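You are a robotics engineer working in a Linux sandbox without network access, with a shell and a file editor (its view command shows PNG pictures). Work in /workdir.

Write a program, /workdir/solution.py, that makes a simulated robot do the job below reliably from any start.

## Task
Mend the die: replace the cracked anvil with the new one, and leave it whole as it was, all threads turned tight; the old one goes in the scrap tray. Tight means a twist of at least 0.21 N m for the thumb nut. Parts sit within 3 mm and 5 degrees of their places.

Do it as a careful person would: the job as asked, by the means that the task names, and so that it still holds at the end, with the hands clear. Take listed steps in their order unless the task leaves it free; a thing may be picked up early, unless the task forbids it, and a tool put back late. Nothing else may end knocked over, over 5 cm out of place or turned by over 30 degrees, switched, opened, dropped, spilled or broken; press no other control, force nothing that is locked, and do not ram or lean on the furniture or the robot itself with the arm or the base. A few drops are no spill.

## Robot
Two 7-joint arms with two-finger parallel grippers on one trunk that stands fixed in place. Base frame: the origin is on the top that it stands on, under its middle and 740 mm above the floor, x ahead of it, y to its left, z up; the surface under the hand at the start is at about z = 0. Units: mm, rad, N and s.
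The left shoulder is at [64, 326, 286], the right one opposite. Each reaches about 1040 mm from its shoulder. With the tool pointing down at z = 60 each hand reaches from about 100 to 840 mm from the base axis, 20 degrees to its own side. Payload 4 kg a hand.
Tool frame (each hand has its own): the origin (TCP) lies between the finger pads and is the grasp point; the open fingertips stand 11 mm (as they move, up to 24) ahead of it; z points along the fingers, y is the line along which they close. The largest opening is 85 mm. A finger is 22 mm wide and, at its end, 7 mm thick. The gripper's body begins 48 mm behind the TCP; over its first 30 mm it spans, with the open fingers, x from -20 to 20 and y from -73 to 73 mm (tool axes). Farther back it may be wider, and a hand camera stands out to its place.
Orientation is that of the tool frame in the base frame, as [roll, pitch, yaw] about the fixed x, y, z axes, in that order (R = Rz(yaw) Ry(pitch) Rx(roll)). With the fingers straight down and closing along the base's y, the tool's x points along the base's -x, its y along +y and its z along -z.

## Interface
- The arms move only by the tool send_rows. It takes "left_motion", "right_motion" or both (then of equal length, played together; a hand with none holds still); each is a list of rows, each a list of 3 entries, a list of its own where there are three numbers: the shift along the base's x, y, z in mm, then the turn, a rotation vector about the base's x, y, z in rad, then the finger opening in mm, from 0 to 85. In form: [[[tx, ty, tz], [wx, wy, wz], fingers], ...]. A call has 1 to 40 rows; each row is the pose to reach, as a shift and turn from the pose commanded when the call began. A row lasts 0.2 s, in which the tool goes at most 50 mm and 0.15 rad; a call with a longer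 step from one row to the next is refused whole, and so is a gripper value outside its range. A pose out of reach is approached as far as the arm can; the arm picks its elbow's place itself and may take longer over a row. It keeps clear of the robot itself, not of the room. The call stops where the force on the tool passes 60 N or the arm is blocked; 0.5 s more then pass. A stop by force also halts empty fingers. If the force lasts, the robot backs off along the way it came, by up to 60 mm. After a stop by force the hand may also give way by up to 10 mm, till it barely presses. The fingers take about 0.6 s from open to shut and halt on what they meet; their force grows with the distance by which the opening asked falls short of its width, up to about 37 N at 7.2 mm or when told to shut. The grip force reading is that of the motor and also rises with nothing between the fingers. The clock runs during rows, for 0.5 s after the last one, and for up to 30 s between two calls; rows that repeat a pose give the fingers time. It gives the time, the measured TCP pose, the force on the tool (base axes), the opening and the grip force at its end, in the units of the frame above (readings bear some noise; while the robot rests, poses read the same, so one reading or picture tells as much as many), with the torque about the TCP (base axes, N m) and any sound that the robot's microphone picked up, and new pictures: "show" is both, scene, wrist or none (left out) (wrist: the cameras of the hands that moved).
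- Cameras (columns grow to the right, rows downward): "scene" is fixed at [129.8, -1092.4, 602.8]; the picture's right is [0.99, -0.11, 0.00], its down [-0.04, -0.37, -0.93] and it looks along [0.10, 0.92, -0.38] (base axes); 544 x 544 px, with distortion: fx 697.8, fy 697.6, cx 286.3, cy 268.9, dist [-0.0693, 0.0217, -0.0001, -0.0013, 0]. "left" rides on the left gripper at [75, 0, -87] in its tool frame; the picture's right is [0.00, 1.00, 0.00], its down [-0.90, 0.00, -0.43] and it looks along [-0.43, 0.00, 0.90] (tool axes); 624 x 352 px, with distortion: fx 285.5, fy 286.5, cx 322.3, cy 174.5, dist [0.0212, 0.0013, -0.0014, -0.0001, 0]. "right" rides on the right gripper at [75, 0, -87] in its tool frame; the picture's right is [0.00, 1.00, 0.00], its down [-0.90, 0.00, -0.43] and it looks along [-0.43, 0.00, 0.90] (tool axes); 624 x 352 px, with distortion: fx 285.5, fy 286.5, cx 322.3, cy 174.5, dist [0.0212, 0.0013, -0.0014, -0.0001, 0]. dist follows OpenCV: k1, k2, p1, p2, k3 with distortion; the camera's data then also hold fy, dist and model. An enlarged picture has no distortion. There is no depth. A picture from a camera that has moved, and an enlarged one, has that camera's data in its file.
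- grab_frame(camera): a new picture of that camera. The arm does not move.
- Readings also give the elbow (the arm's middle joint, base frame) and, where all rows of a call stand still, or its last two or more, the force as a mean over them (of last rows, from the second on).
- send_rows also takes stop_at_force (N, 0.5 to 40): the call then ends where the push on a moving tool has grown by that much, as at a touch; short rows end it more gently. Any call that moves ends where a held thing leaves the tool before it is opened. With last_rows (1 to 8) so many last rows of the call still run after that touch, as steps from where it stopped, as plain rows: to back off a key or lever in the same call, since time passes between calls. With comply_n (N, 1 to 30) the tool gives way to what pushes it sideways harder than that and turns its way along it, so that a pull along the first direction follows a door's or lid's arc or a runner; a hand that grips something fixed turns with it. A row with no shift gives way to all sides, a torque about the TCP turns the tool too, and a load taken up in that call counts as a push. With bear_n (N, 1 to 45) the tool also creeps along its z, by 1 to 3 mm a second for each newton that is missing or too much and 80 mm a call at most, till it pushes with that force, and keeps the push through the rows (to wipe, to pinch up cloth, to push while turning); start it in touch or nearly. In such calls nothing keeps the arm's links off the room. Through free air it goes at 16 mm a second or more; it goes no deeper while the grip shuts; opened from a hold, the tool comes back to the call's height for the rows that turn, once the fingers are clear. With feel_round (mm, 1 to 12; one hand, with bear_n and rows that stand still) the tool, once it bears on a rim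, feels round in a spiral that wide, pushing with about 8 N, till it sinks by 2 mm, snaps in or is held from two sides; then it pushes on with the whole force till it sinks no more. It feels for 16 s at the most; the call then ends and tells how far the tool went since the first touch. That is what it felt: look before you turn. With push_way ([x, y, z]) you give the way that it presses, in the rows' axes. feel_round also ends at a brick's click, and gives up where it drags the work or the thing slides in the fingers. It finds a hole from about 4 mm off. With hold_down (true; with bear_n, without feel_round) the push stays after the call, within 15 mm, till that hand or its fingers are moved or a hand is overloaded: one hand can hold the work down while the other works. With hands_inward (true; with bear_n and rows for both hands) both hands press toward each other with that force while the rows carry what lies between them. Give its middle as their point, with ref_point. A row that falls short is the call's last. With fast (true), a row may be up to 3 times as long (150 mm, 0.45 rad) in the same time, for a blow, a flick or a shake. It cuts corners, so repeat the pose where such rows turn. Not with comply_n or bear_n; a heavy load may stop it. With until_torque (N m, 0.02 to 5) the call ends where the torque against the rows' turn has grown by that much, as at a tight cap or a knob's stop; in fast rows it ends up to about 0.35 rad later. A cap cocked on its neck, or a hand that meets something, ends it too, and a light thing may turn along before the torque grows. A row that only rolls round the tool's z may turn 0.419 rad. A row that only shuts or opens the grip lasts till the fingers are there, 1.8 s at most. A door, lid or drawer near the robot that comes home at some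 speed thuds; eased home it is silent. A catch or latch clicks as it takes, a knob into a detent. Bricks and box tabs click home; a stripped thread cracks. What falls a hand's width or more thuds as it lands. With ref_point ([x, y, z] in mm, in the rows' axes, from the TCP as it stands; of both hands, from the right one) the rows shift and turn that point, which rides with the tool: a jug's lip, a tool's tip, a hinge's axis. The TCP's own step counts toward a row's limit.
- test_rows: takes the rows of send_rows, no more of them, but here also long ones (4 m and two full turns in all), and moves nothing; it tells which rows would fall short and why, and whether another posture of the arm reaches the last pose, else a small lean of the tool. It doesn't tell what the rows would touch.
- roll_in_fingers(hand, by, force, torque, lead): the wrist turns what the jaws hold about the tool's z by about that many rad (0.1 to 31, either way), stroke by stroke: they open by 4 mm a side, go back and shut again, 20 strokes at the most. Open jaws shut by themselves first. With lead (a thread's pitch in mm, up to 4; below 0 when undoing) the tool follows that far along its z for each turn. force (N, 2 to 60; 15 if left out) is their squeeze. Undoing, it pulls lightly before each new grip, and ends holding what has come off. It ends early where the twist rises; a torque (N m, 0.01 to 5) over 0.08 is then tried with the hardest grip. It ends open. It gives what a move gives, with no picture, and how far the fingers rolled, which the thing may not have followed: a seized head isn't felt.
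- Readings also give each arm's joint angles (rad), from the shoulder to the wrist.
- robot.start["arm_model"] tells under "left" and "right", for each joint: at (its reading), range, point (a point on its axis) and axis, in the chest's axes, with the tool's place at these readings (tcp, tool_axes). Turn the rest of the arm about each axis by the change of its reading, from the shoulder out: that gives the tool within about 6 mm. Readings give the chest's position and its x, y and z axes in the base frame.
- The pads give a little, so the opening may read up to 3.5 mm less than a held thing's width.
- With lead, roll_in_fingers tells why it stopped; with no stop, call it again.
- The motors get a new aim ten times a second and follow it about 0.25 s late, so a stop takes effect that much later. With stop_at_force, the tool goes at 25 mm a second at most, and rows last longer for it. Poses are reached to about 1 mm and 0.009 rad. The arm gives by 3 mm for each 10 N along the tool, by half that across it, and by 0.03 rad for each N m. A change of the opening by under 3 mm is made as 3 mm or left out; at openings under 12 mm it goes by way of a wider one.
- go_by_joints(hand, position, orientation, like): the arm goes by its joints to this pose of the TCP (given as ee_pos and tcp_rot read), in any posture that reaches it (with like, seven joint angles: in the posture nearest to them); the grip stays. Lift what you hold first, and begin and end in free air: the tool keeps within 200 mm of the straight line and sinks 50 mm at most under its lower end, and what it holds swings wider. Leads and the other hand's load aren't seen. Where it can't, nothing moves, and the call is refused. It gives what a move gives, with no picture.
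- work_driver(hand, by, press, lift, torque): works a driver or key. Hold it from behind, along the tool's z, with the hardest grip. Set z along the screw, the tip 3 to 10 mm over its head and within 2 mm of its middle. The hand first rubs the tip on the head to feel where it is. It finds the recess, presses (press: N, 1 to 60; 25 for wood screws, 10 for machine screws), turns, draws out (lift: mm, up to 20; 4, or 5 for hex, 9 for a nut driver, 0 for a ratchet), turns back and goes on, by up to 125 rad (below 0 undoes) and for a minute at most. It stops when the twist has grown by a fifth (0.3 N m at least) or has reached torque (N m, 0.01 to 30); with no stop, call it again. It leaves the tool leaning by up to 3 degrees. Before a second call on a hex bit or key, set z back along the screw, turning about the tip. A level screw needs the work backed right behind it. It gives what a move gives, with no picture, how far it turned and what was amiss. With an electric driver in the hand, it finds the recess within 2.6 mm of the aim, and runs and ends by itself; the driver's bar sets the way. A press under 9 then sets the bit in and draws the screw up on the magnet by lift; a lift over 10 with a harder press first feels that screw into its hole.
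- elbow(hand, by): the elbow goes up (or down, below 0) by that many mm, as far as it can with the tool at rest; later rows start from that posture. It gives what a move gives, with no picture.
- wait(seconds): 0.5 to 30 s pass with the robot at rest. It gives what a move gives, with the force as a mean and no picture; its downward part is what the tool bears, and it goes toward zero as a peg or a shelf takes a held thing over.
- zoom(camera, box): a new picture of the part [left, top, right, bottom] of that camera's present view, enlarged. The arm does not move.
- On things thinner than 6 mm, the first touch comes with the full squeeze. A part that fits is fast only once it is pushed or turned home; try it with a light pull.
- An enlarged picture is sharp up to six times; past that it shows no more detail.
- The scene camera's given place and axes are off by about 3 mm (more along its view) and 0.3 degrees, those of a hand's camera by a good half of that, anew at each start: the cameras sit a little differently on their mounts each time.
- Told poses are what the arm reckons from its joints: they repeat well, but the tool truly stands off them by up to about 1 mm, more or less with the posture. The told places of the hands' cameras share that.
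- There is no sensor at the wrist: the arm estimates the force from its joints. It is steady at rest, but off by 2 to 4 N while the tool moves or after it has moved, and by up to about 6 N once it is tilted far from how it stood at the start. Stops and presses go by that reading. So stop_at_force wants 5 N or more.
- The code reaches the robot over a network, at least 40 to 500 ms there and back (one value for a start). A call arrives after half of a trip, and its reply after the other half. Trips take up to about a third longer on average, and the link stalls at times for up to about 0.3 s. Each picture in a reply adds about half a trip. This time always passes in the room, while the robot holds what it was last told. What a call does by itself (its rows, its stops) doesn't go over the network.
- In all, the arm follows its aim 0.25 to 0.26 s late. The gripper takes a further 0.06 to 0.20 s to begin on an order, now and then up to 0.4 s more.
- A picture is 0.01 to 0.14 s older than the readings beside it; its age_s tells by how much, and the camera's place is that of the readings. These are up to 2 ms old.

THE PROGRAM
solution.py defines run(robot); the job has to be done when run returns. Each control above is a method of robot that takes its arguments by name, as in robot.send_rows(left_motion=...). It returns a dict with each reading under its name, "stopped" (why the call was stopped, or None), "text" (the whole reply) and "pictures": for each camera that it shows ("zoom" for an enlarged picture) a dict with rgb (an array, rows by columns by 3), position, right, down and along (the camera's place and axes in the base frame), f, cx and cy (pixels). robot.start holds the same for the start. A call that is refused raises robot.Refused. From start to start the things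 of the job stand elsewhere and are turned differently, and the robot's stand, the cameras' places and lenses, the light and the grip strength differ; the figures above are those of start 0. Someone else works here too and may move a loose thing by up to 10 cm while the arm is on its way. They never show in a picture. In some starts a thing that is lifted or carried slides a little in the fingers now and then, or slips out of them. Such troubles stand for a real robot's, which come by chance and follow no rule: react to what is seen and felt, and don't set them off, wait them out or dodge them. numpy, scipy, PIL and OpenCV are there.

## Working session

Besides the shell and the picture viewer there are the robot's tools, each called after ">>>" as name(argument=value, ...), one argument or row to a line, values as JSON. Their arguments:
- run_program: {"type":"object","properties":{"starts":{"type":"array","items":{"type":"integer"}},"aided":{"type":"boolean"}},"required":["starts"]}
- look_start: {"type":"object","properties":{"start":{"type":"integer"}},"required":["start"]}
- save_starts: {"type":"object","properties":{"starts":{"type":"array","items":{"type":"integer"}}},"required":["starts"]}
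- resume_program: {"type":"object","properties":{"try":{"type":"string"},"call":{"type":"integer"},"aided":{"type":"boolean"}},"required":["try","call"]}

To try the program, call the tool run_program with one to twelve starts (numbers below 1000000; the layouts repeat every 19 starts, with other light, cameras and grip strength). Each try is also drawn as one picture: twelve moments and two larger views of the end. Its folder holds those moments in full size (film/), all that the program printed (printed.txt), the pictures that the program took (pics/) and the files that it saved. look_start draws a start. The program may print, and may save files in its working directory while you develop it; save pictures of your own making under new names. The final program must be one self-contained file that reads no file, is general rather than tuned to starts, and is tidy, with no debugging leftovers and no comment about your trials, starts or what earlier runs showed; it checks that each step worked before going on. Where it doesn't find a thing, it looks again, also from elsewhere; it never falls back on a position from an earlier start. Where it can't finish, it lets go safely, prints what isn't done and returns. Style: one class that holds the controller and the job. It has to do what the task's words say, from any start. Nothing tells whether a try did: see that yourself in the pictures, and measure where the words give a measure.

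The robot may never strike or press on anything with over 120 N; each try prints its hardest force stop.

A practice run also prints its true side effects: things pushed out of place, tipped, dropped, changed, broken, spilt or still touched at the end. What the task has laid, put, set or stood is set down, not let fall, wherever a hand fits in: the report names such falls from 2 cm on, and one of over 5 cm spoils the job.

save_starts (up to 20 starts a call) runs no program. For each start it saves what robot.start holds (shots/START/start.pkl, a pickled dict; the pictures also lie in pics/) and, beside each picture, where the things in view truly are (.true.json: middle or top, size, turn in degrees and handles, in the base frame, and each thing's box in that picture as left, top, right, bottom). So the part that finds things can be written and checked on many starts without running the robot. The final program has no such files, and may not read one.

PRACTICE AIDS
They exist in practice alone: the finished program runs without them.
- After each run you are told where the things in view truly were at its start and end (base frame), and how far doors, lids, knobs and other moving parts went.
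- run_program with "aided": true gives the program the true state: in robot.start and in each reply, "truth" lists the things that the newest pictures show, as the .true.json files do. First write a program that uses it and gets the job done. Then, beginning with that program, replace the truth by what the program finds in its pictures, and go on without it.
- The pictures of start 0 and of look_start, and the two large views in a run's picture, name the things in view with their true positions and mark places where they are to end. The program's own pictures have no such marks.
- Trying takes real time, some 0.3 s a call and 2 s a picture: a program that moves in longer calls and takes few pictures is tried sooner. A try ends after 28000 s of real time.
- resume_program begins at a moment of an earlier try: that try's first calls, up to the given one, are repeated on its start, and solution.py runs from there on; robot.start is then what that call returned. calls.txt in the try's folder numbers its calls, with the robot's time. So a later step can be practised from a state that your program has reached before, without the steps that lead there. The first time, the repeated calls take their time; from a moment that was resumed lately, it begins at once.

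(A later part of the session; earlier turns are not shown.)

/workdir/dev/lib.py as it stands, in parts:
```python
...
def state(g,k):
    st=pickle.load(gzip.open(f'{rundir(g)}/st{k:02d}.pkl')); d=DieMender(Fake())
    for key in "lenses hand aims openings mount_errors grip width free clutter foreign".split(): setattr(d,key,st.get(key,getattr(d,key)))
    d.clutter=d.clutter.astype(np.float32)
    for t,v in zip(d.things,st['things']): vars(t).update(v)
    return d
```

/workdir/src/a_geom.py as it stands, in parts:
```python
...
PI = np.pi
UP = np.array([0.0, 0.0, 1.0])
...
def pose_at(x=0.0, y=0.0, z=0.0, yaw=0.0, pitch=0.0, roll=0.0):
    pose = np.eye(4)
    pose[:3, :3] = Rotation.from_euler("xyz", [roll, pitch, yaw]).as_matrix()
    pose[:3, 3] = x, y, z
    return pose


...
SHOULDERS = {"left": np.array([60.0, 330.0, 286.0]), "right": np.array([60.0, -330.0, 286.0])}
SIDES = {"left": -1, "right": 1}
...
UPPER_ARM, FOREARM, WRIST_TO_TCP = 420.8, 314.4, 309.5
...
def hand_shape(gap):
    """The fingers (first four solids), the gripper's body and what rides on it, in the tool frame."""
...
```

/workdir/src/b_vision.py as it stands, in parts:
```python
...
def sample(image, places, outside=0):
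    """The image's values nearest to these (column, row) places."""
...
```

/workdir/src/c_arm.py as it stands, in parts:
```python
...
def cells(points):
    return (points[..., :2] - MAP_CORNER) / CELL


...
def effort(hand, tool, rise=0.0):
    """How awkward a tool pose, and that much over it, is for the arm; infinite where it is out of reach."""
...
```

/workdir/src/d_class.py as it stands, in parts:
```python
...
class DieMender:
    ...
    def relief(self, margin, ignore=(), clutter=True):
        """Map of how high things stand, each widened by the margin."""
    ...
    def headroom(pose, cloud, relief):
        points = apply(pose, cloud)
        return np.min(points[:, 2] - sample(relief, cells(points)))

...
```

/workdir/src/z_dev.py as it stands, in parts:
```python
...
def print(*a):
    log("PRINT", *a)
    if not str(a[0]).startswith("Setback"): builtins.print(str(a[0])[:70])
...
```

```bash
cd /workdir && cat dev/insp.py dev/lib.py && sed -n 1,12p runs/026_start52/calls.txt | cut -c1-300
```

```text
# insp.py [name-substring] [runglob] : replay all logged inspections offline
exec(open('/workdir/dev/lib.py').read())
import os,multiprocessing as mp
want=sys.argv[1] if len(sys.argv)>1 else ''
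cases=[]
for run in sorted(glob.glob('/workdir/runs/'+(sys.argv[2] if len(sys.argv)>2 else '02[2-9]_*'))):
    if not os.path.exists(run+'/log.txt'): continue
    ids=None
    for l in open(run+'/log.txt'):
        m=re.match(r'CAND \[([\d, ]+)\]',l)
        if m: ids=eval('['+m[1]+']')
        m=re.match(r'INSP ([a-z ]+?(?: \d)?) (\[\S+\]|None) (true\[\S+\])?',l)
        if m and want in m[1] and ids: cases.append((os.path.basename(run),ids,m[1],m[2],m[3])); ids=None
def one(c):
    run,ids,name,old,true=c
    vs=[lv(run,i) for i in ids]; d=DieMender(Fake())
    for v in vs: v.colours['floor'][:]=False
    for t in d.things:
        t.pose=vs[0].poses[t.name]; t.on_die=t.name in getattr(vs[0],'on_die',[]); t.undisturbed=False
    part=next(t for t in d.things if t.name==name); part.doubtful=True
    d.use=lambda h:None; d.look_around=lambda *a:vs; d.map_bench=lambda v:None
    notes=[]; m0=d.match
    def match(views,items,*a,**k):
        r=m0(views,items,*a,**k); notes.append((r[0],r[1]@items[0].pose if r[0]>.5 else items[0].pose)); return r
    d.match=match
    try: d.inspect(part)
    except RuntimeError as e: return f'{run} {ids[0]} {name} LOST old {old} {true}'
    p=part.pose; new=np.r_[apply(p,part.shape.middle),np.degrees([yaw_of(p),tilt_of(p)])].round(0)
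    flag=''
    if true:
        t=eval(true[4:]); tilt=t[4] if not part.shape.reversible else min(t[4],180-t[4])
        if np.linalg.norm(new[:3]-t[:3])>3.5 or abs(new[4]-tilt)>5: flag='BAD'
    sh=max([n[0] for n in notes if cdist(apply(n[1],part.shape.corners),apply(p,part.shape.corners)).min(1).max()<3] or [-1]); flag+=f' share {sh:.2f}'
    extra=''
    if part is d.punch: extra=[int(sum(punch_shows(v,q,d.hidden_in(v,[part])) for v in vs)) for q in (p,p@pose_at(z=46,roll=PI))]
    return f'{run} {ids[0]} {name} {new.astype(int).tolist()} {true} {extra} {flag}'
if __name__=='__main__':
    with mp.Pool(2) as P:
        for r in P.imap(one,cases): print(r,flush=True)
import sys,glob,pickle,time,re
src=''.join(open(f'/workdir/src/{f}.py').read() for f in('a_geom','b_vision','c_arm','d_class'))
exec(src)
def rundir(g): return sorted(glob.glob(f'/workdir/runs/{g}'))[-1]
def lv(g,i):
    v=SimpleNamespace(**pickle.load(open(f'{rundir(g)}/v{i:03d}.pkl','rb'))); v.fine=v.rgb.astype(np.float32); v.colours=colour_masks(v.rgb); v.id=i
    v.fingers=grown(silhouette(v,hand_shape(round(v.gap)).solids[:4],v.tool),1.8*pixels_per_mm(v,v.tool[:3,3])); v.covered=v.fingers; return v
def sheet(ims,cols,out='/tmp/a.png'):
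    ims=list(ims); H=max(i.shape[0] for i in ims); W=max(i.shape[1] for i in ims)
    ims=[cv2.copyMakeBorder(i,0,H-i.shape[0],0,W-i.shape[1],0) for i in ims]
    while len(ims)%cols: ims.append(ims[0]*0)
    cv2.imwrite(out,np.vstack([np.hstack(ims[k:k+cols]) for k in range(0,len(ims),cols)])[...,::-1])
import gzip
class Fake:
    Refused=Exception
    def __init__(s):
        s.start={f'{h}_{k}':v for h in('left','right') for k,v in(('ee_pos',[400,0,300]),('tcp_rot',[PI,0,0]),('finger_gap',85),('joint angles',[0]*7))}; s.start['pictures']={}
def state(g,k):
    st=pickle.load(gzip.open(f'{rundir(g)}/st{k:02d}.pkl')); d=DieMender(Fake())
    for key in "lenses hand aims openings mount_errors grip width free clutter foreign".split(): setattr(d,key,st.get(key,getattr(d,key)))
    d.clutter=d.clutter.astype(np.float32)
    for t,v in zip(d.things,st['things']): vars(t).update(v)
    return d
1 1.2 s send_rows
2 3.5 s send_rows
3 17.4 s go_by_joints
4 30.2 s go_by_joints
5 30.6 s zoom
6 33.9 s send_rows
7 34.3 s zoom
8 37.6 s send_rows
9 38.0 s zoom
10 40.8 s send_rows
11 41.1 s zoom
12 43.9 s send_rows
```

```bash
cd /workdir && sed -n 335,395p runs/026_start52/log.txt | cut -c1-220; grep -h "test_rows" runs/02[2-6]*/log.txt | sed 's/^# [0-9]* //' | sed 's/[0-9]\+/N/g' | cut -c1-140 | sort | uniq -c | sort -rn | head -20
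```

```text
# 358 test_rows: left hand would fall short: row 7, 8, 9 (row 7: joint 6, 7 at its end (1 is at the shoulder); short by 16.0 mm and 0.087 rad; another posture of the arm reaches
# 359 test_rows: left hand would fall short: row 4, 5, 6, 7 (row 4: joint 6, 7 at its end (1 is at the shoulder); short by 24.0 mm and 0.332 rad; another posture of the arm reac
# 360 test_rows: left hand would fall short: row 4 (row 4: joint 6, 7 at its end (1 is at the shoulder); short by 39.0 mm and 0.297 rad; another posture of the arm reaches the l
# 361 test_rows: left hand would fall short: row 4 (row 4: joint 6, 7 at its end (1 is at the shoulder); short by 41.0 mm and 0.192 rad; another posture of the arm reaches the l
# 362 test_rows: left hand would fall short: row 3, 4 (row 3: joint 6, 7 at its end (1 is at the shoulder); short by 18.0 mm and 0.14 rad; another posture of the arm reaches the
# 363 test_rows: left hand would fall short: row 6 (row 6: joint 6, 7 at its end (1 is at the shoulder); short by 56.0 mm and 0.14 rad; another posture of the arm reaches the la
# 364 test_rows: left hand would fall short: row 3, 4, 5, 6 (row 3: joint 7 at its end (1 is at the shoulder); short by 19.0 mm and 0.087 rad; another posture of the arm reaches
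# 365 test_rows: left hand would fall short: row 3, 4, 5, 6, 7, 8, 9 (row 3: joint 7 at its end (1 is at the shoulder); short by 26.0 mm and 0.052 rad; another posture of the ar
# 366 test_rows: left hand would fall short: row 8, 9 (row 8: joint 6, 7 at its end (1 is at the shoulder); short by 12.0 mm and 0.017 rad; another posture of the arm reaches th
# 367 test_rows: left hand would fall short: row 4, 5, 6 (row 4: joint 6, 7 at its end (1 is at the shoulder); short by 23.0 mm and 0.314 rad; another posture of the arm reaches
# 368 test_rows: left hand would fall short: row 4, 5, 6 (row 4: joint 6, 7 at its end (1 is at the shoulder); short by 9.0 mm and 0.14 rad; another posture of the arm reaches t
# 369 test_rows: left hand would fall short: row 3, 4, 5, 6 (row 3: joint 6, 7 at its end (1 is at the shoulder); short by 14.0 mm and 0.157 rad; another posture of the arm reac
# 370 test_rows: left hand would fall short: row 5, 6 (row 5: joint 6, 7 at its end (1 is at the shoulder); short by 44.0 mm and 0.227 rad; another posture of the arm reaches th
# 371 test_rows: left hand would fall short: row 3, 4, 5, 6 (row 3: joint 7 at its end (1 is at the shoulder); short by 33.0 mm and 0.279 rad; another posture of the arm reaches
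# 372 test_rows: left hand would fall short: row 3, 4, 5, 6, 7, 8, 9 (row 3: joint 7 at its end (1 is at the shoulder); short by 46.0 mm and 0.14 rad; another posture of the arm
# 373 test_rows: left hand would fall short: row 7, 8, 9 (row 7: joint 6, 7 at its end (1 is at the shoulder); short by 33.0 mm and 0.087 rad; another posture of the arm reaches
# 375 t727 l  10  [310.9,-109.6,219.7,-100.3,0.4] F [-0.1,2.4,0.2] g 85.10
# 378 t732 l  17  [395,-50.6,219.6,-8.7,0.1] F [-0.7,1.9,3.4] g 85.10
# 381 t737 l  16  [339.5,29.9,219.6,77.3,0] F [-0.7,-0.1,0.9] g 85.10
CAND [57, 58, 59] new anvil 0.84 [397.2,15.7,13.5,112.5,180] ['0.83/29', '0.76/9', '0.71/90', '0.71/0'] true[512,284,28,59,0] 1s
# 384 t742 l  7  [296.4,-55.3,180.7,65.5,0.1] F [-0.7,0.7,2.6] g 85.10
MEAS [60] die 0.98 [294.9,-59.6,50.2,-87.4,0] true[295,-59,50,93,0]
# 387 t746 l  9  [397.9,31.4,115.4,88.8,0.1] F [-0.3,0.7,1.1] g 85.10
# 390 t751 l  16  [412.9,15.9,116.1,2.9,0.1] F [-0.1,0.6,1.2] g 85.10
# 393 t756 l  17  [398,0.1,115.6,-88.8,0] F [-0.8,0.5,2.8] g 85.10
# 395 test_rows: left hand would fall short: row 2, 3, 4, 5, 6 (row 2: joint 6, 7 at its end (1 is at the shoulder); short by 3.0 mm and 0.192 rad; another posture of the arm re
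# 396 test_rows: left hand would fall short: row 2, 3, 4, 5 (row 2: joint 6, 7 at its end (1 is at the shoulder); short by 2.0 mm and 0.157 rad; another posture of the arm reach
# 397 test_rows: left hand would fall short: row 2, 3, 4, 5, 6, 7 (row 2: joint 6, 7 at its end (1 is at the shoulder); short by 2.0 mm and 0.192 rad; another posture of the arm
# 398 test_rows: left hand would fall short: row 2, 3, 4, 5, 6 (row 2: joint 6, 7 at its end (1 is at the shoulder); short by 4.0 mm and 0.192 rad; another posture of the arm re
# 399 test_rows: left hand would fall short: row 2, 3, 4, 5, 6 (row 2: joint 6, 7 at its end (1 is at the shoulder); short by 6.0 mm and 0.157 rad; another posture of the arm re
# 400 test_rows: left hand would fall short: row 2, 3, 4, 5, 6 (row 2: joint 6, 7 at its end (1 is at the shoulder); short by 4.0 mm and 0.209 rad; another posture of the arm re
# 401 test_rows: left hand would fall short: row 2, 3 (row 2: joint 6, 7 at its end (1 is at the shoulder); short by 2.0 mm and 0.157 rad; another posture of the arm reaches the
# 402 test_rows: left hand would fall short: row 2, 3, 4, 5 (row 2: joint 6, 7 at its end (1 is at the shoulder); short by 4.0 mm and 0.175 rad; another posture of the arm reach
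CAND [61, 62, 63] new anvil 0.84 [397.5,15.6,13.5,111.2,180] ['0.78/90', '0.77/90', '0.76/89', '0.75/90'] true[512,284,28,59,0] 2s
INSP new anvil [397.3,15.6,13.7,112.5,179.4] true[512,284,28,59,0]  319 0.61/173 0.60/179 0.60/179 0.60/179
GRASP new anvil 698 left 20.77 46  lean 40 swing 140 0s
GRASP new anvil 342 left 20.77 46  lean 40 swing 140 0s
# 403 test_rows: left hand would fall short: row 2, 3, 4, 5 (row 2: joint 7 at its end (1 is at the shoulder); short by 9.0 mm and 0.192 rad; another posture of the arm reaches 
# 405 t778 l  10  [409.5,-12.5,63.2,-67.1,39.5] F [-0.9,2.8,0] g 43.70 the left upper arm leant on something, up to 18 N
# 406 t780 l  2 10 [408.9,-12.9,56.9,-67.2,39.4] F [1,1.1,1.3] g 43.70 the left upper arm leant on something, up to 17 N
# 407 t782 l  6 10 [401.1,3.6,33.9,-67.3,39.1] F [0.7,1.8,3] g 43.70 the left upper arm leant on something, up to 22 N
# 408 t783 l  1  [401.4,3.9,33.4,-67.4,38.9] F [-0.9,-0.1,2.7] g 34.00 the left upper arm leant on something, up to 21 N
# 409 t785 l  4 30 [401.4,4.2,35.1,-67.3,38.9] F [1.6,1.9,-0.8] g 34.00 the left upper arm leant on something, up to 37 N stops so far: 1 stopped in row 3 (left hand): the arm was blocked (upper arm on something outside)
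PRINT Setback: the new anvil sticks.
# 410 t786 l  4 30 [400.5,4.1,49.1,-67.3,39] F [-1,2,-1.7] g 34.00 the left upper arm leant on something, up to 18 N stops so far: 1
# 411 test_rows: left hand would fall short: row 5, 6 (row 5: joint 7 at its end (1 is at the shoulder); short by 15.0 mm and 0.332 rad; another posture of the arm reaches the l
# 412 test_rows: left hand would fall short: row 5, 6 (row 5: joint 6, 7 at its end (1 is at the shoulder); short by 12.0 mm and 0.209 rad; another posture of the arm reaches th
# 413 test_rows: left hand would fall short: row 4, 5, 6 (row 4: joint 7 at its end (1 is at the shoulder); short by 10.0 mm and 0.157 rad; another posture of the arm reaches th
# 414 test_rows: left hand would fall short: row 3, 4, 5, 6 (row 3: joint 7 at its end (1 is at the shoulder); short by 28.0 mm and 0.262 rad; another posture of the arm reaches
# 415 test_rows: left hand would fall short: row 5, 6 (row 5: joint 6, 7 at its end (1 is at the shoulder); short by 13.0 mm and 0.087 rad; another posture of the arm reaches th
# 416 test_rows: left hand would fall short: row 2, 3, 4, 5, 6, 7, 8, 9 (row 2: joint 6, 7 at its end (1 is at the shoulder); short by 40.0 mm and 0.105 rad; another posture of 
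# 417 test_rows: left hand would fall short: row 8, 9 (row 8: joint 6, 7 at its end (1 is at the shoulder); short by 56.0 mm and 0.122 rad; another posture of the arm reaches th
# 418 test_rows: left hand would fall short: row 5, 6 (row 5: joint 7 at its end (1 is at the shoulder); short by 2.0 mm and 0.297 rad; another posture of the arm reaches the la
# 420 t797 l  17  [515.5,-69.8,75.6,-67.2,49.9] F [-1.1,1,-2.3] g 34.00 the left upper arm leant on something, up to 5 N stops so far: 1
# 422 t800 l  7 8 [516.4,-70,41.6,-67.2,49.8] F [-1.1,2.7,-2.8] g 34.00 stops so far: 1
# 423 t802 l  22 6 [516.4,-69.8,36.6,-67.5,49.9] F [0.1,1.2,-3.4] g 34.00 stops so far: 1 TOUCH
# 424 t804 l  1  [516.5,-69.9,36.8,-67.5,49.9] F [0.3,0.8,-1.4] g 44.40 stops so far: 1
# 425 t806 l  6 20 [506.9,-48.8,56.1,-67.5,49.9] F [0.6,1.7,-2.3] g 44.40 stops so far: 1
# 427 t813 l  21  [329.7,-1.3,220,-175.7,0] F [0.9,1.1,-0.1] g 85.10 stops so far: 1
# 430 t818 l  16  [402.4,-66.4,219.5,-89.5,0.2] F [-0.7,2,1.8] g 85.10 stops so far: 1
# 433 t823 l  17  [472.6,7,219.9,2.4,0.1] F [0.4,2.6,0.1] g 85.10 stops so far: 1
     24 test_rows: left hand would fall short: row N, N, N, N, N (row N: joint N, N at its end (N is at the shoulder); short by N.N mm and N.N rad; 
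     22 test_rows: left hand would fall short: row N, N, N, N (row N: joint N, N at its end (N is at the shoulder); short by N.N mm and N.N rad; ano
     21 test_rows: left hand would fall short: row N, N, N (row N: joint N, N at its end (N is at the shoulder); short by N.N mm and N.N rad; anothe
     14 test_rows: left hand would fall short: row N, N (row N: joint N, N at its end (N is at the shoulder); short by N.N mm and N.N rad; another p
     12 test_rows: left hand would fall short: row N, N, N, N, N, N (row N: joint N at its end (N is at the shoulder); short by N.N mm and N.N rad; 
     11 test_rows: left hand would fall short: row N, N, N, N, N (row N: joint N at its end (N is at the shoulder); short by N.N mm and N.N rad; ano
     10 test_rows: left hand would fall short: row N, N, N, N, N, N, N (row N: joint N at its end (N is at the shoulder); short by N.N mm and N.N ra
      8 test_rows: left hand would fall short: row N, N, N, N (row N: joint N at its end (N is at the shoulder); short by N.N mm and N.N rad; anothe
      6 test_rows: left hand would fall short: row N (row N: joint N, N at its end (N is at the shoulder); short by N.N mm and N.N rad; another post
      5 test_rows: left hand would fall short: row N, N, N, N, N, N (row N: joint N, N at its end (N is at the shoulder); short by N.N mm and N.N ra
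      5 test_rows: left hand would fall short: row N, N, N (row N: joint N at its end (N is at the shoulder); short by N.N mm and N.N rad; another p
      5 test_rows: left hand would fall short: row N, N (row N: joint N at its end (N is at the shoulder); short by N.N mm and N.N rad; another post
      2 test_rows: right hand would fall short: row N (row N: the arm would meet the robot's body; short by N.N mm and N.N rad; another posture of t
      1 test_rows: right hand would fall short: row N, N, N, N (row N: the arm would meet the other arm; short by N.N mm and N.N rad; another postur
      1 test_rows: right hand would fall short: row N (row N: the arm would meet the other arm; short by N.N mm and N.N rad; another posture of the 
      1 test_rows: left hand would fall short: row N, N, N, N, N, N, N, N (row N: joint N, N at its end (N is at the shoulder); short by N.N mm and 
      1 test_rows: left hand would fall short: row N (row N: joint N at its end (N is at the shoulder); short by N.N mm and N.N rad; another posture
```

```bash
cd /workdir && grep -n "test_rows" runs/026_start52/log.txt | head -3 | cut -c1-200; sed -n 285,335p runs/026_start52/log.txt | cut -c1-170; for d in runs/02[2-6]*; do echo -n "$(basename $d):$(grep -c 'at its end' $d/log.txt) "; done
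```

```text
261:# 286 test_rows: left hand would fall short: row 2, 3, 4, 5, 6 (row 2: joint 6, 7 at its end (1 is at the shoulder); short by 2.0 mm and 0.244 rad; another posture of the arm re
262:# 287 test_rows: left hand would fall short: row 2, 3, 4 (row 2: joint 6, 7 at its end (1 is at the shoulder); short by 3.0 mm and 0.262 rad; another posture of the arm reaches 
263:# 288 test_rows: left hand would fall short: row 2, 3, 4, 5, 6, 7 (row 2: joint 6, 7 at its end (1 is at the shoulder); short by 2.0 mm and 0.244 rad; another posture of the arm
# 307 t680 l  6 20 [529.8,312.4,45.6,58.9,50.3] F [-0.6,-0.5,0.5] g 44.40
# 309 t682 l  4  [548.4,336.7,74.7,55.3,50.2] F [-0.3,1.1,1.1] g 84.70
MEAS [54] new anvil 0.77 [511.8,282.8,13.4,-121.2,0] true[512,284,14,59,0]
GRASP new anvil 385 left 0.76 34 direct lean 0 swing 0 0s
# 312 t686 l  11  [514.9,286.6,106.4,58.7,0.1] F [2,0.8,0.7] g 84.70
MEAS [55] new anvil 0.80 [512.4,283.5,13.5,-121.2,0] true[512,284,14,59,0]
GRASP new anvil 348 left 0.75 34 direct lean 0 swing 0 0s
# 315 t690 l  4  [511.9,283.3,59.9,58.7,0.1] F [0.1,0.5,2.1] g 44.80
MEAS [56] new anvil 0.78 [512.3,283.7,13.5,-121.2,0] true[512,284,14,59,0]
# 317 t692 l  6 10 [512.8,283.3,29.8,58.7,0.1] F [-0.1,1.1,2.2] g 44.80
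# 318 t694 l  1  [512.3,284.2,30.1,58.7,0.1] F [-0.8,2.5,1.1] g 34.00
# 319 t696 l  4 30 [512.8,284,45,58.8,0.1] F [0.6,1.8,-2] g 34.00
CHAOS drop new anvil [512.6,283.6,28.4,-121.2,0.1]
# 322 t703 l  1  [324.3,-39.7,68.4,-75.2,0.4] F [2,-0.1,0.2] g 0.00
PRINT Setback: the new anvil slipped out of the fingers.
# 323 t706 l  6 20 [324.4,-40.1,97.7,-75.2,0.4] F [1.2,-0.1,-0.3] g 0.00
# 324 test_rows: left hand would fall short: row 4, 5, 6, 7 (row 4: joint 6, 7 at its end (1 is at the shoulder); short by 19.0 mm and 0.262 rad; another posture of the a
# 325 test_rows: left hand would fall short: row 4, 5, 6, 7 (row 4: joint 6, 7 at its end (1 is at the shoulder); short by 4.0 mm and 0.087 rad; another posture of the ar
# 326 test_rows: left hand would fall short: row 3, 4, 5, 6, 7 (row 3: joint 6, 7 at its end (1 is at the shoulder); short by 9.0 mm and 0.122 rad; another posture of the
# 327 test_rows: left hand would fall short: row 5, 6, 7 (row 5: joint 6, 7 at its end (1 is at the shoulder); short by 15.0 mm and 0.192 rad; another posture of the arm 
# 328 test_rows: left hand would fall short: row 3, 4, 5, 6, 7 (row 3: joint 6, 7 at its end (1 is at the shoulder); short by 31.0 mm and 0.262 rad; another posture of th
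# 329 test_rows: left hand would fall short: row 3, 4, 5, 6, 7, 8, 9 (row 3: joint 7 at its end (1 is at the shoulder); short by 49.0 mm and 0.192 rad; another posture of
# 330 test_rows: left hand would fall short: row 7, 8, 9 (row 7: joint 6, 7 at its end (1 is at the shoulder); short by 45.0 mm and 0.209 rad; another posture of the arm 
# 331 test_rows: left hand would fall short: row 4, 5, 6 (row 4: joint 6, 7 at its end (1 is at the shoulder); short by 27.0 mm and 0.314 rad; another posture of the arm 
# 332 test_rows: left hand would fall short: row 4, 5, 6 (row 4: joint 6, 7 at its end (1 is at the shoulder); short by 10.0 mm and 0.122 rad; another posture of the arm 
# 333 test_rows: left hand would fall short: row 3, 4, 5, 6 (row 3: joint 6, 7 at its end (1 is at the shoulder); short by 14.0 mm and 0.14 rad; another posture of the ar
# 334 test_rows: left hand would fall short: row 5, 6 (row 5: joint 6, 7 at its end (1 is at the shoulder); short by 24.0 mm and 0.14 rad; another posture of the arm reac
# 335 test_rows: left hand would fall short: row 3, 4, 5, 6 (row 3: joint 7 at its end (1 is at the shoulder); short by 32.0 mm and 0.209 rad; another posture of the arm 
# 336 test_rows: left hand would fall short: row 3, 4, 5, 6, 7, 8, 9 (row 3: joint 7 at its end (1 is at the shoulder); short by 39.0 mm and 0.122 rad; another posture of
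# 337 test_rows: left hand would fall short: row 7, 8, 9 (row 7: joint 6, 7 at its end (1 is at the shoulder); short by 8.0 mm and 0.035 rad; another posture of the arm r
# 338 test_rows: left hand would fall short: row 4, 5, 6, 7, 8 (row 4: joint 6, 7 at its end (1 is at the shoulder); short by 15.0 mm and 0.262 rad; another posture of th
# 339 test_rows: left hand would fall short: row 4, 5, 6, 7, 8 (row 4: joint 6, 7 at its end (1 is at the shoulder); short by 5.0 mm and 0.087 rad; another posture of the
# 340 test_rows: left hand would fall short: row 3, 4, 5, 6, 7, 8 (row 3: joint 6, 7 at its end (1 is at the shoulder); short by 7.0 mm and 0.105 rad; another posture of 
# 341 test_rows: left hand would fall short: row 5, 6, 7, 8 (row 5: joint 6, 7 at its end (1 is at the shoulder); short by 4.0 mm and 0.157 rad; another posture of the ar
# 342 test_rows: left hand would fall short: row 3, 4, 5, 6, 7, 8 (row 3: joint 7 at its end (1 is at the shoulder); short by 26.0 mm and 0.227 rad; another posture of th
# 343 test_rows: left hand would fall short: row 3, 4, 5, 6, 7, 8, 9 (row 3: joint 7 at its end (1 is at the shoulder); short by 56.0 mm and 0.279 rad; another posture of
# 344 test_rows: left hand would fall short: row 6, 7, 8, 9 (row 6: joint 6, 7 at its end (1 is at the shoulder); short by 11.0 mm and 0.157 rad; another posture of the a
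# 345 test_rows: left hand would fall short: row 4, 5, 6, 7 (row 4: joint 6, 7 at its end (1 is at the shoulder); short by 17.0 mm and 0.279 rad; another posture of the a
# 346 test_rows: left hand would fall short: row 4, 5, 6, 7 (row 4: joint 6, 7 at its end (1 is at the shoulder); short by 4.0 mm and 0.105 rad; another posture of the ar
# 347 test_rows: left hand would fall short: row 3, 4, 5, 6, 7 (row 3: joint 6, 7 at its end (1 is at the shoulder); short by 9.0 mm and 0.14 rad; another posture of the 
# 348 test_rows: left hand would fall short: row 5, 6, 7 (row 5: joint 6, 7 at its end (1 is at the shoulder); short by 16.0 mm and 0.209 rad; another posture of the arm 
# 349 test_rows: left hand would fall short: row 3, 4, 5, 6, 7 (row 3: joint 6, 7 at its end (1 is at the shoulder); short by 31.0 mm and 0.262 rad; another posture of th
# 350 test_rows: left hand would fall short: row 3, 4, 5, 6, 7, 8, 9 (row 3: joint 7 at its end (1 is at the shoulder); short by 55.0 mm and 0.227 rad; another posture of
# 351 test_rows: left hand would fall short: row 6, 7, 8, 9 (row 6: joint 6, 7 at its end (1 is at the shoulder); short by 5.0 mm and 0.035 rad; another posture of the ar
# 352 test_rows: left hand would fall short: row 4, 5, 6, 7 (row 4: joint 6, 7 at its end (1 is at the shoulder); short by 15.0 mm and 0.209 rad; another posture of the a
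# 353 test_rows: left hand would fall short: row 5, 6, 7 (row 5: joint 6, 7 at its end (1 is at the shoulder); short by 16.0 mm and 0.314 rad; another posture of the arm 
# 354 test_rows: left hand would fall short: row 3, 4, 5, 6, 7 (row 3: joint 6, 7 at its end (1 is at the shoulder); short by 6.0 mm and 0.07 rad; another posture of the 
# 355 test_rows: left hand would fall short: row 3, 4, 5, 6, 7 (row 3: joint 7 at its end (1 is at the shoulder); short by 27.0 mm and 0.227 rad; another posture of the a
# 356 test_rows: left hand would fall short: row 5, 6, 7 (row 5: joint 6, 7 at its end (1 is at the shoulder); short by 9.0 mm and 0.122 rad; another posture of the arm r
# 357 test_rows: left hand would fall short: row 3, 4, 5, 6, 7, 8, 9 (row 3: joint 7 at its end (1 is at the shoulder); short by 38.0 mm and 0.157 rad; another posture of
# 358 test_rows: left hand would fall short: row 7, 8, 9 (row 7: joint 6, 7 at its end (1 is at the shoulder); short by 16.0 mm and 0.087 rad; another posture of the arm 
022_start1:0 022_start10:0 022_start15:0 022_start18:0 022_start2:0 022_start7:0 023_start41:0 023_start43:0 023_start46:0 023_start50:0 023_start51:0 023_start54:0 024_start43:0 024_start46:0 024_start47:0 024_start49:0 024_start50:0 024_start51:0 025_start40:0 025_start42:0 025_start48:0 025_start55:0 025_start70:0 025_start73:0 026_start44:70 026_start45:0 026_start52:75 026_start53:0 
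```

```bash
cd /workdir && sed -n 222,284p runs/026_start52/log.txt | grep -v "test_rows" | cut -c1-170; echo; n=$(grep -n "at its end" runs/026_start44/log.txt | head -1 | cut -d: -f1); sed -n $((n-30)),$((n+1))p runs/026_start44/log.txt | cut -c1-170
```

```text
MEAS [37] new anvil 0.73 [462.8,-196,13.5,-48.5,0] true[463,-196,14,131,0]
GRASP new anvil 257 left 1.54 34 direct lean 0 swing 0 0s
# 228 t514 l  4  [463.2,-195.9,60.3,-48.9,0.2] F [-0.4,1.1,-0.9] g 44.40
MEAS [38] new anvil 0.71 [463,-195.9,13.5,-48.6,0] true[463,-196,14,131,0]
# 230 t517 l  7 10 [462.9,-196.3,30,-48.9,0.2] F [-0.9,0.1,0.5] g 44.40
# 231 t518 l  1  [463.3,-195.8,30.4,-48.4,0.1] F [0.2,1.1,1.6] g 34.00
# 232 t520 l  4 30 [463,-195.8,45,-48.4,0.1] F [0.1,1.2,-1.7] g 34.00
CHAOS drop new anvil [462.9,-195.7,28.1,-48.4,0.1]
# 235 t525 l  1  [331.2,-73.9,87.9,-70.5,0.4] F [1.8,1.9,0.3] g 0.00
PRINT Setback: the new anvil slipped out of the fingers.
# 236 t527 l  7 20 [331,-74.1,118,-70.5,0.4] F [-0.4,2.4,1.6] g 0.00
# 238 t533 l  21  [260.8,-65,219.5,172.4,0.7] F [-0.2,-0.8,0.4] g 85.10
# 241 t538 l  16  [316.3,-143.5,219.3,-102.1,0.2] F [-0.3,2.9,1.5] g 85.10
# 244 t543 l  17  [401.4,-86.3,219.9,-10.5,0.3] F [-0.6,0.5,1.3] g 85.10
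# 247 t548 l  16  [348.5,-4.7,219.9,75.6,0.1] F [-0.7,1.2,-0.1] g 85.10
CAND [39, 40, 41, 42] new anvil 0.84 [406.8,-71.8,13.5,-75.5,180] ['0.82/45', '0.77/109', '0.74/90', '0.73/90'] true[407,-72,14,104,180] 3s
# 250 t556 l  6  [296.4,-55.1,180.9,66.1,0.2] F [0.4,-0.4,2.4] g 85.10
MEAS [43] die 0.98 [294.7,-58.9,50.1,-87.3,0] true[295,-59,50,93,0]
# 253 t559 l  8  [408.7,-57,116,82.4,0.1] F [1.4,1.9,0.6] g 85.10
# 256 t564 l  16  [422.5,-72.4,115.6,-3.2,0.3] F [-1.2,0.9,0.1] g 85.10
# 259 t569 l  17  [405.6,-86.7,116,-95.2,0] F [-0.2,0.7,0.2] g 85.10
# 262 t574 l  16  [391.6,-71,116.4,179.1,0.3] F [-0.5,1.5,0.7] g 85.10
CAND [44, 45, 46, 47] new anvil 0.83 [406.4,-71.8,13.5,-76.4,180] ['0.77/90', '0.77/90', '0.72/90', '0.72/90'] true[407,-72,14,104,180] 4s
INSP new anvil [406.5,-71.9,13.7,-76.1,179.3] true[407,-72,14,104,180]  87 0.63/174 0.61/176 0.61/175 0.61/172
GRASP new anvil 792 left 20.04 34  lean 40 swing 140 0s
GRASP new anvil 373 left 20.04 34  lean 40 swing 140 0s
# 265 t590 l  20  [398.6,-42.4,62.4,-76.5,39.7] F [0.8,2.6,-1.2] g 44.40
# 266 t592 l  2 10 [398.1,-42.7,54.7,-76.6,39.7] F [-0.1,2.1,-0.7] g 44.40
# 267 t594 l  7 10 [403.9,-61.8,32.4,-76.6,39.7] F [-0.1,2.8,0.7] g 44.40
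# 268 t596 l  1  [403.7,-61.5,32.4,-76.5,39.7] F [0.1,2.8,0.6] g 34.00
# 269 t598 l  4 30 [403.1,-61,46.6,-76.5,39.6] F [-0.6,1.6,-3.2] g 34.00
# 271 t607 l  28  [425.9,23.3,74.1,58.3,50.2] F [-1.5,2,-1.4] g 34.00
# 273 t610 l  7 8 [425.7,23,40.6,58.2,50.2] F [-0.6,0.4,-2.9] g 34.00
# 274 t612 l  22 6 [425.4,24,34.3,58.2,50.1] F [0.3,1.8,-0.9] g 34.00 TOUCH
# 275 t613 l  1  [425.6,23.9,34.4,58.2,50.1] F [-0.6,1.6,1.1] g 44.40
# 276 t615 l  7 20 [437.9,43,53.5,58.2,50.1] F [-1.8,0.9,1.6] g 44.40
# 278 t619 l  12  [415,22.8,126.1,89.9,0.2] F [1,1.1,1.9] g 85.10
# 281 t624 l  16  [430.9,9.3,125.7,3.8,0.1] F [0.6,0.8,1.8] g 85.10
# 284 t629 l  17  [416.4,-7,125.9,-88.2,0.1] F [-0.8,1.6,1.6] g 85.10
CAND [49, 50, 51] new anvil 0.60 [414.9,7.3,23,-120.1,90] ['0.59/78', '0.58/104', '0.55/90'] true[415,8,23,-121,90] 4s
INSP new anvil [415.2,7.4,23.2,-107.9,89.3] true[415,8,23,-121,90]  311 0.58/74 0.57/86 0.57/80 0.57/78
GRASP new anvil 657 left 11.09 34  lean 39 swing 50 0s
GRASP new anvil 331 left 11.09 34  lean 39 swing 50 0s
# 295 t657 l  27  [398.3,-19.1,72.6,59,39.6] F [1,2.7,-0.5] g 44.40
# 296 t659 l  4 10 [398.7,-19.1,55.5,58.9,39.6] F [-0.4,1.2,-0.9] g 44.40
# 297 t661 l  7 10 [408.9,-3.1,32.1,58.9,39.6] F [1,1.3,0.6] g 44.40
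# 298 t663 l  1  [409,-3,32.6,58.9,39.6] F [1.4,1.3,0.9] g 34.00
# 299 t665 l  4 30 [409.4,-2.7,47.5,59,39.5] F [1,2.3,-1.7] g 34.00
# 301 t671 l  17  [516.9,292.2,67,58.9,50.2] F [-0.6,1.5,-2.5] g 34.00
MEAS [53] new anvil 0.69 [512.3,284.3,54.4,-120.9,0.3] true[512,284,54,59,0]
MEAS [53] new anvil 0.91 [511.6,283.3,54.3,-120.9,0.3] true[512,284,54,59,0]
GRIP new anvil True [-0.1,0,1] -0.35
# 304 t674 l  7 8 [517.8,293.6,32.9,58.9,50.2] F [-2.5,-0.6,-2.2] g 34.00
# 305 t676 l  22 6 [517,292.5,26.4,58.9,50.3] F [-1,0.8,-1.9] g 34.00 TOUCH
# 306 t677 l  1  [517,292.5,26.8,58.8,50.3] F [0.1,0.1,-0.5] g 44.40

PRINT Setback: the new anvil slipped out of the fingers.
# 236 t510 l  7 20 [565.2,61.2,99,-52.8,0.1] F [-0.1,1.2,-1.1] g 0.00
# 238 t516 l  19  [498,36.6,220.1,-159.7,0.2] F [0.8,-1,-0.9] g 85.20
# 241 t521 l  16  [584.3,-6.9,220.1,-73.7,0.4] F [-0.9,0.1,-0.2] g 85.20
# 244 t526 l  17  [633.2,83.2,219.8,17.8,0.2] F [-0.2,-1,-0.7] g 85.20
# 247 t531 l  16  [547.8,130,219.8,104,0.1] F [0.5,0.8,0.2] g 85.20
CAND [39, 40, 41, 42] new anvil 0.80 [498.3,19.2,13.5,131,180] ['0.75/22', '0.75/71', '0.74/93', '0.73/90'] true[438,-55,29,63,0] 4s
# 250 t539 l  5  [583,92.6,180.9,101.3,0.1] F [-0.1,-0.4,0.5] g 85.20
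MEAS [43] die 1.00 [583.3,87.3,50.4,-41.1,0] true[583,89,50,139,0]
# 253 t542 l  7  [495.9,34.6,115.9,96.7,0.1] F [-0.6,1.1,-0.1] g 85.20
# 256 t547 l  16  [513.8,21.8,116.5,10.5,0.2] F [1,-0.7,-0.7] g 85.20
# 259 t552 l  17  [500.7,3.7,116.4,-81.1,0.4] F [0.2,-0.9,-0.3] g 85.20
# 262 t557 l  16  [483.7,16,115.5,-167,0.2] F [-0.8,0.5,0.2] g 85.20
CAND [44, 45, 46, 47] new anvil 0.80 [498.9,20,13.5,129.4,180] ['0.79/92', '0.78/90', '0.78/90', '0.76/91'] true[438,-55,29,63,0] 5s
INSP new anvil [499.2,19.5,13.7,130.4,178.9] true[438,-55,29,63,0]  318 0.59/173 0.58/179 0.58/177 0.58/177
GRASP new anvil 531 left 20.58 34  lean 40 swing 140 0s
GRASP new anvil 249 left 20.58 34  lean 40 swing 140 0s
# 265 t585 l  22  [478.2,42.9,64.1,-50.3,40.2] F [0.5,0.6,0.3] g 44.30
# 266 t586 l  2 10 [478.6,42,54.6,-50.4,40.1] F [1.3,0.5,0.6] g 44.30
# 267 t589 l  7 10 [491.3,28,32.4,-50.5,40.1] F [1.6,0.3,-0.4] g 44.30
# 268 t590 l  1  [491.1,27.9,32.2,-50.4,40.1] F [1.8,0.6,0] g 34.10
# 269 t592 l  4 30 [492.2,28.2,47.1,-50.4,40.1] F [0.4,1,-2.5] g 34.10
# 271 t600 l  28  [429.7,-9.5,74,84.3,50] F [0.4,0.1,-2.7] g 34.10
# 273 t603 l  7 8 [430,-9.7,41.8,84.3,50] F [0,-0.1,-2.6] g 34.10
# 274 t605 l  22 6 [429.6,-10.2,33.7,84.3,50] F [0.3,0.4,-1.8] g 34.10 TOUCH
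# 275 t606 l  1  [429.8,-10.1,34,84.2,50] F [0.2,0.3,0.2] g 44.30
# 276 t609 l  7 20 [432.1,13.1,53.6,84.2,50] F [-0.1,-1.7,-1.5] g 44.30
# 278 t612 l  10  [428.4,-13.6,124.5,87.4,0.2] F [0.5,0.1,0.6] g 85.20
# 281 t617 l  16  [443,-28.2,124.6,1.6,0.1] F [0,0.2,0.4] g 85.20
# 284 t622 l  17  [427.9,-43.7,124.7,-90.2,0.2] F [0.1,-0.6,0.2] g 85.20
# 286 test_rows: left hand would fall short: row 2, 3, 4, 5, 6 (row 2: joint 6, 7 at its end (1 is at the shoulder); short by 5.0 mm and 0.349 rad; another posture of the
# 287 test_rows: left hand would fall short: row 2, 3, 4 (row 2: joint 6, 7 at its end (1 is at the shoulder); short by 4.0 mm and 0.367 rad; another posture of the arm r
```

```bash
cd /workdir && cat > solution.py <<'E'
import numpy as np
def run(robot):
    def show(r, tag):
        print(tag, round(r["time_s"],1), np.round(r["left_ee_pos"]), "E", np.round(r["left_elbow"]), np.round(r["left_joint angles"],2), r.get("stopped"))
    show(robot.start, "start")
    r = robot.elbow(hand="left", by=300); show(r, "up"); print([l[:200] for l in r["text"].split("\n") if not l.startswith(("left_","right_","chest"))])
    r = robot.elbow(hand="left", by=300); show(r, "up2"); print([l[:200] for l in r["text"].split("\n") if not l.startswith(("left_","right_","chest"))])
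    print(np.round(robot.start["right_elbow"]), np.round(robot.start["right_ee_pos"]), np.round(robot.start["right_joint angles"],2))
E
```

```text
(no output)
```

>>> resume_program(
  try="026_start52",
  call=402,
)

```text
start 52: the program ran to its end; ended at 762 s after 2 calls; force stops 0; side effects: none; picture: runs/027_start52/film.png
truly, at the start (base frame, mm): die shoe middle [295.0, -59.0, 50.0], turned 93.0 degrees; anvil middle [463.0, -196.0, 14.0], turned 131.0 degrees; stripper plate middle [295.0, -59.0, 37.0], turned 93.0 degrees; die spring middle [298.0, -121.0, 56.0], turned 93.0 degrees; die spring middle [292.0, 3.0, 56.0], turned 93.0 degrees; punch plate middle [295.0, -59.0, 71.0], turned 93.0 degrees; thumb nut middle [298.0, -121.0, 94.0], turned 93.0 degrees; thumb nut middle [292.0, 3.0, 94.0], turned 93.0 degrees; cracked anvil middle [295.0, -59.0, 29.0], turned 93.0 degrees; scrap tray inside top [538.0, 31.0, 4.0], turned 29.0 degrees; scrap tray middle [538.0, 31.0, 14.0], turned 29.0 degrees; die leaflet middle [223.0, 183.0, 133.0], turned 46.0 degrees; stripper rest middle [166.0, -265.0, 6.0], turned 45.0 degrees
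truly, at the end (base frame, mm): 
start 759.6 [398.   0. 116.] E [440. 309. 465.] [ 0.08  1.15 -1.46  1.67 -1.99 -1.43  2.99] None
up 761.0 [398.   0. 116.] E [421. 304. 501.] [ 0.1   1.05 -1.33  1.67 -2.09 -1.31  3.05] None
['time_s: 761.0', 'left hand out of reach, approached as far as the arm can: row 1']
up2 762.1 [398.   0. 116.] E [421. 305. 501.] [ 0.1   1.05 -1.33  1.67 -2.09 -1.31  3.05] None
['time_s: 762.1', 'left hand out of reach, approached as far as the arm can: row 1']
[ 131. -370.  699.] [ 402. -517.  439.] [-0.44  0.19  0.08  1.22 -0.02  1.74  0.02]
```

```bash
cd /workdir && cat > dev/armclr.py <<'E'
exec(open('/workdir/dev/lib.py').read())
import os
seen={}
for r in sorted(glob.glob('/workdir/runs/0[12][0-9]_start*'))[::-1]:
    k=int(r.split('start')[-1])%19
    if k not in seen and os.path.exists(r+'/st02.pkl') and int(os.path.basename(r)[:3])>=18: seen[k]=os.path.basename(r)
rng=np.random.default_rng(0)
for k in sorted(seen):
    try: d=state(seen[k],2)
    except Exception as e: print(k,e); continue
    rel=d.relief(30,[d.body]); rel4=d.relief(4); cloud=hand_shape(44).cloud
    out=[]
    for hand in SIDES:
        n=bad=0; worst=999; w0=999
        for _ in range(1500):
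            c=[d.shoe,d.shoe,d.tray,d.new_anvil][rng.integers(4)].pose[:2,3]+rng.normal(0,90,2)
            lean=rng.choice([0,0.4,0.7,0.88])
            tool=pose_at(*c,32,rng.uniform(-PI,PI),lean*rng.choice([-1,1]),PI)
            if effort(hand,tool)==np.inf or d.headroom(tool,cloud,rel4)<-0.3: continue
            wrist=tool[:3,3]-WRIST_TO_TCP*tool[:3,2]; span=wrist-SHOULDERS[hand]; s=np.linalg.norm(span)
            slope=np.arcsin(span[2]/s)-np.arccos((FOREARM**2+s*s-UPPER_ARM**2)/(2*FOREARM*s)); h=np.r_[span[:2]/np.linalg.norm(span[:2]),0]
            fore=np.cos(slope)*h+np.sin(slope)*UP; below=np.sin(slope)*h-np.cos(slope)*UP
            if tool[:3,2]@below<0.1: continue
            el=wrist-FOREARM*fore
            pts=np.r_[np.linspace(SHOULDERS[hand],el,20)[3:],np.linspace(el,wrist,15)]
            cl=(pts[:,2]-sample(rel,cells(pts))).min()-45
            n+=1; bad+=cl<20; worst=min(worst,cl)
            if lean==0: w0=min(w0,cl)
        out.append(f'{hand} n{n} bad{bad} worst{worst:.0f} upright{w0:.0f}')
    print(k,seen[k],d.leaflet.pose[:2,3].round(),*out)
E
OMP_NUM_THREADS=1 python dev/armclr.py
```

```text
0 019_start0 [551. -49.] left n247 bad0 worst26 upright253 right n237 bad0 worst38 upright241
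1 022_start1 [209. -11.] left n236 bad5 worst-35 upright34 right n284 bad5 worst-1 upright21
2 025_start40 [573. -80.] left n294 bad0 worst76 upright228 right n228 bad0 worst40 upright228
3 023_start41 [526. 151.] left n179 bad0 worst80 upright252 right n213 bad0 worst82 upright256
4 025_start42 [522.  94.] left n215 bad0 worst21 upright268 right n218 bad0 worst22 upright214
5 024_start43 [506.  76.] left n286 bad1 worst9 upright225 right n250 bad0 worst26 upright232
6 026_start44 [ 550. -287.] left n382 bad0 worst36 upright201 right n367 bad0 worst44 upright200
7 026_start45 [233.  41.] left n308 bad9 worst-5 upright19 right n219 bad7 worst-0 upright14
8 024_start46 [188.  51.] left n348 bad62 worst-14 upright-3 right n245 bad5 worst-1 upright15
9 024_start47 [582.  43.] left n255 bad0 worst55 upright231 right n255 bad0 worst48 upright229
10 025_start48 [505. 125.] left n192 bad0 worst26 upright253 right n193 bad0 worst33 upright219
11 024_start49 [ 568. -222.] left n328 bad0 worst29 upright228 right n316 bad0 worst31 upright221
12 024_start50 [174. -51.] left n242 bad1 worst-2 upright33 right n354 bad59 worst-14 upright-5
13 025_start70 [651. 237.] left n88 bad1 worst-7 upright246 right n210 bad0 worst90 upright212
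14 026_start52 [222. 184.] left n336 bad31 worst-13 upright12 right n404 bad0 worst71 upright214
15 026_start53 [287. -97.] left n333 bad0 worst28 upright112 right n190 bad12 worst-6 upright19
16 025_start73 [601. 225.] left n90 bad3 worst-9 upright205 right n242 bad0 worst78 upright217
17 025_start55 [704. 253.] left n94 bad0 worst78 upright206 right n274 bad0 worst98 upright256
18 022_start18 [200. -34.] left n288 bad2 worst-13 upright22 right n283 bad37 worst-16 upright0
```

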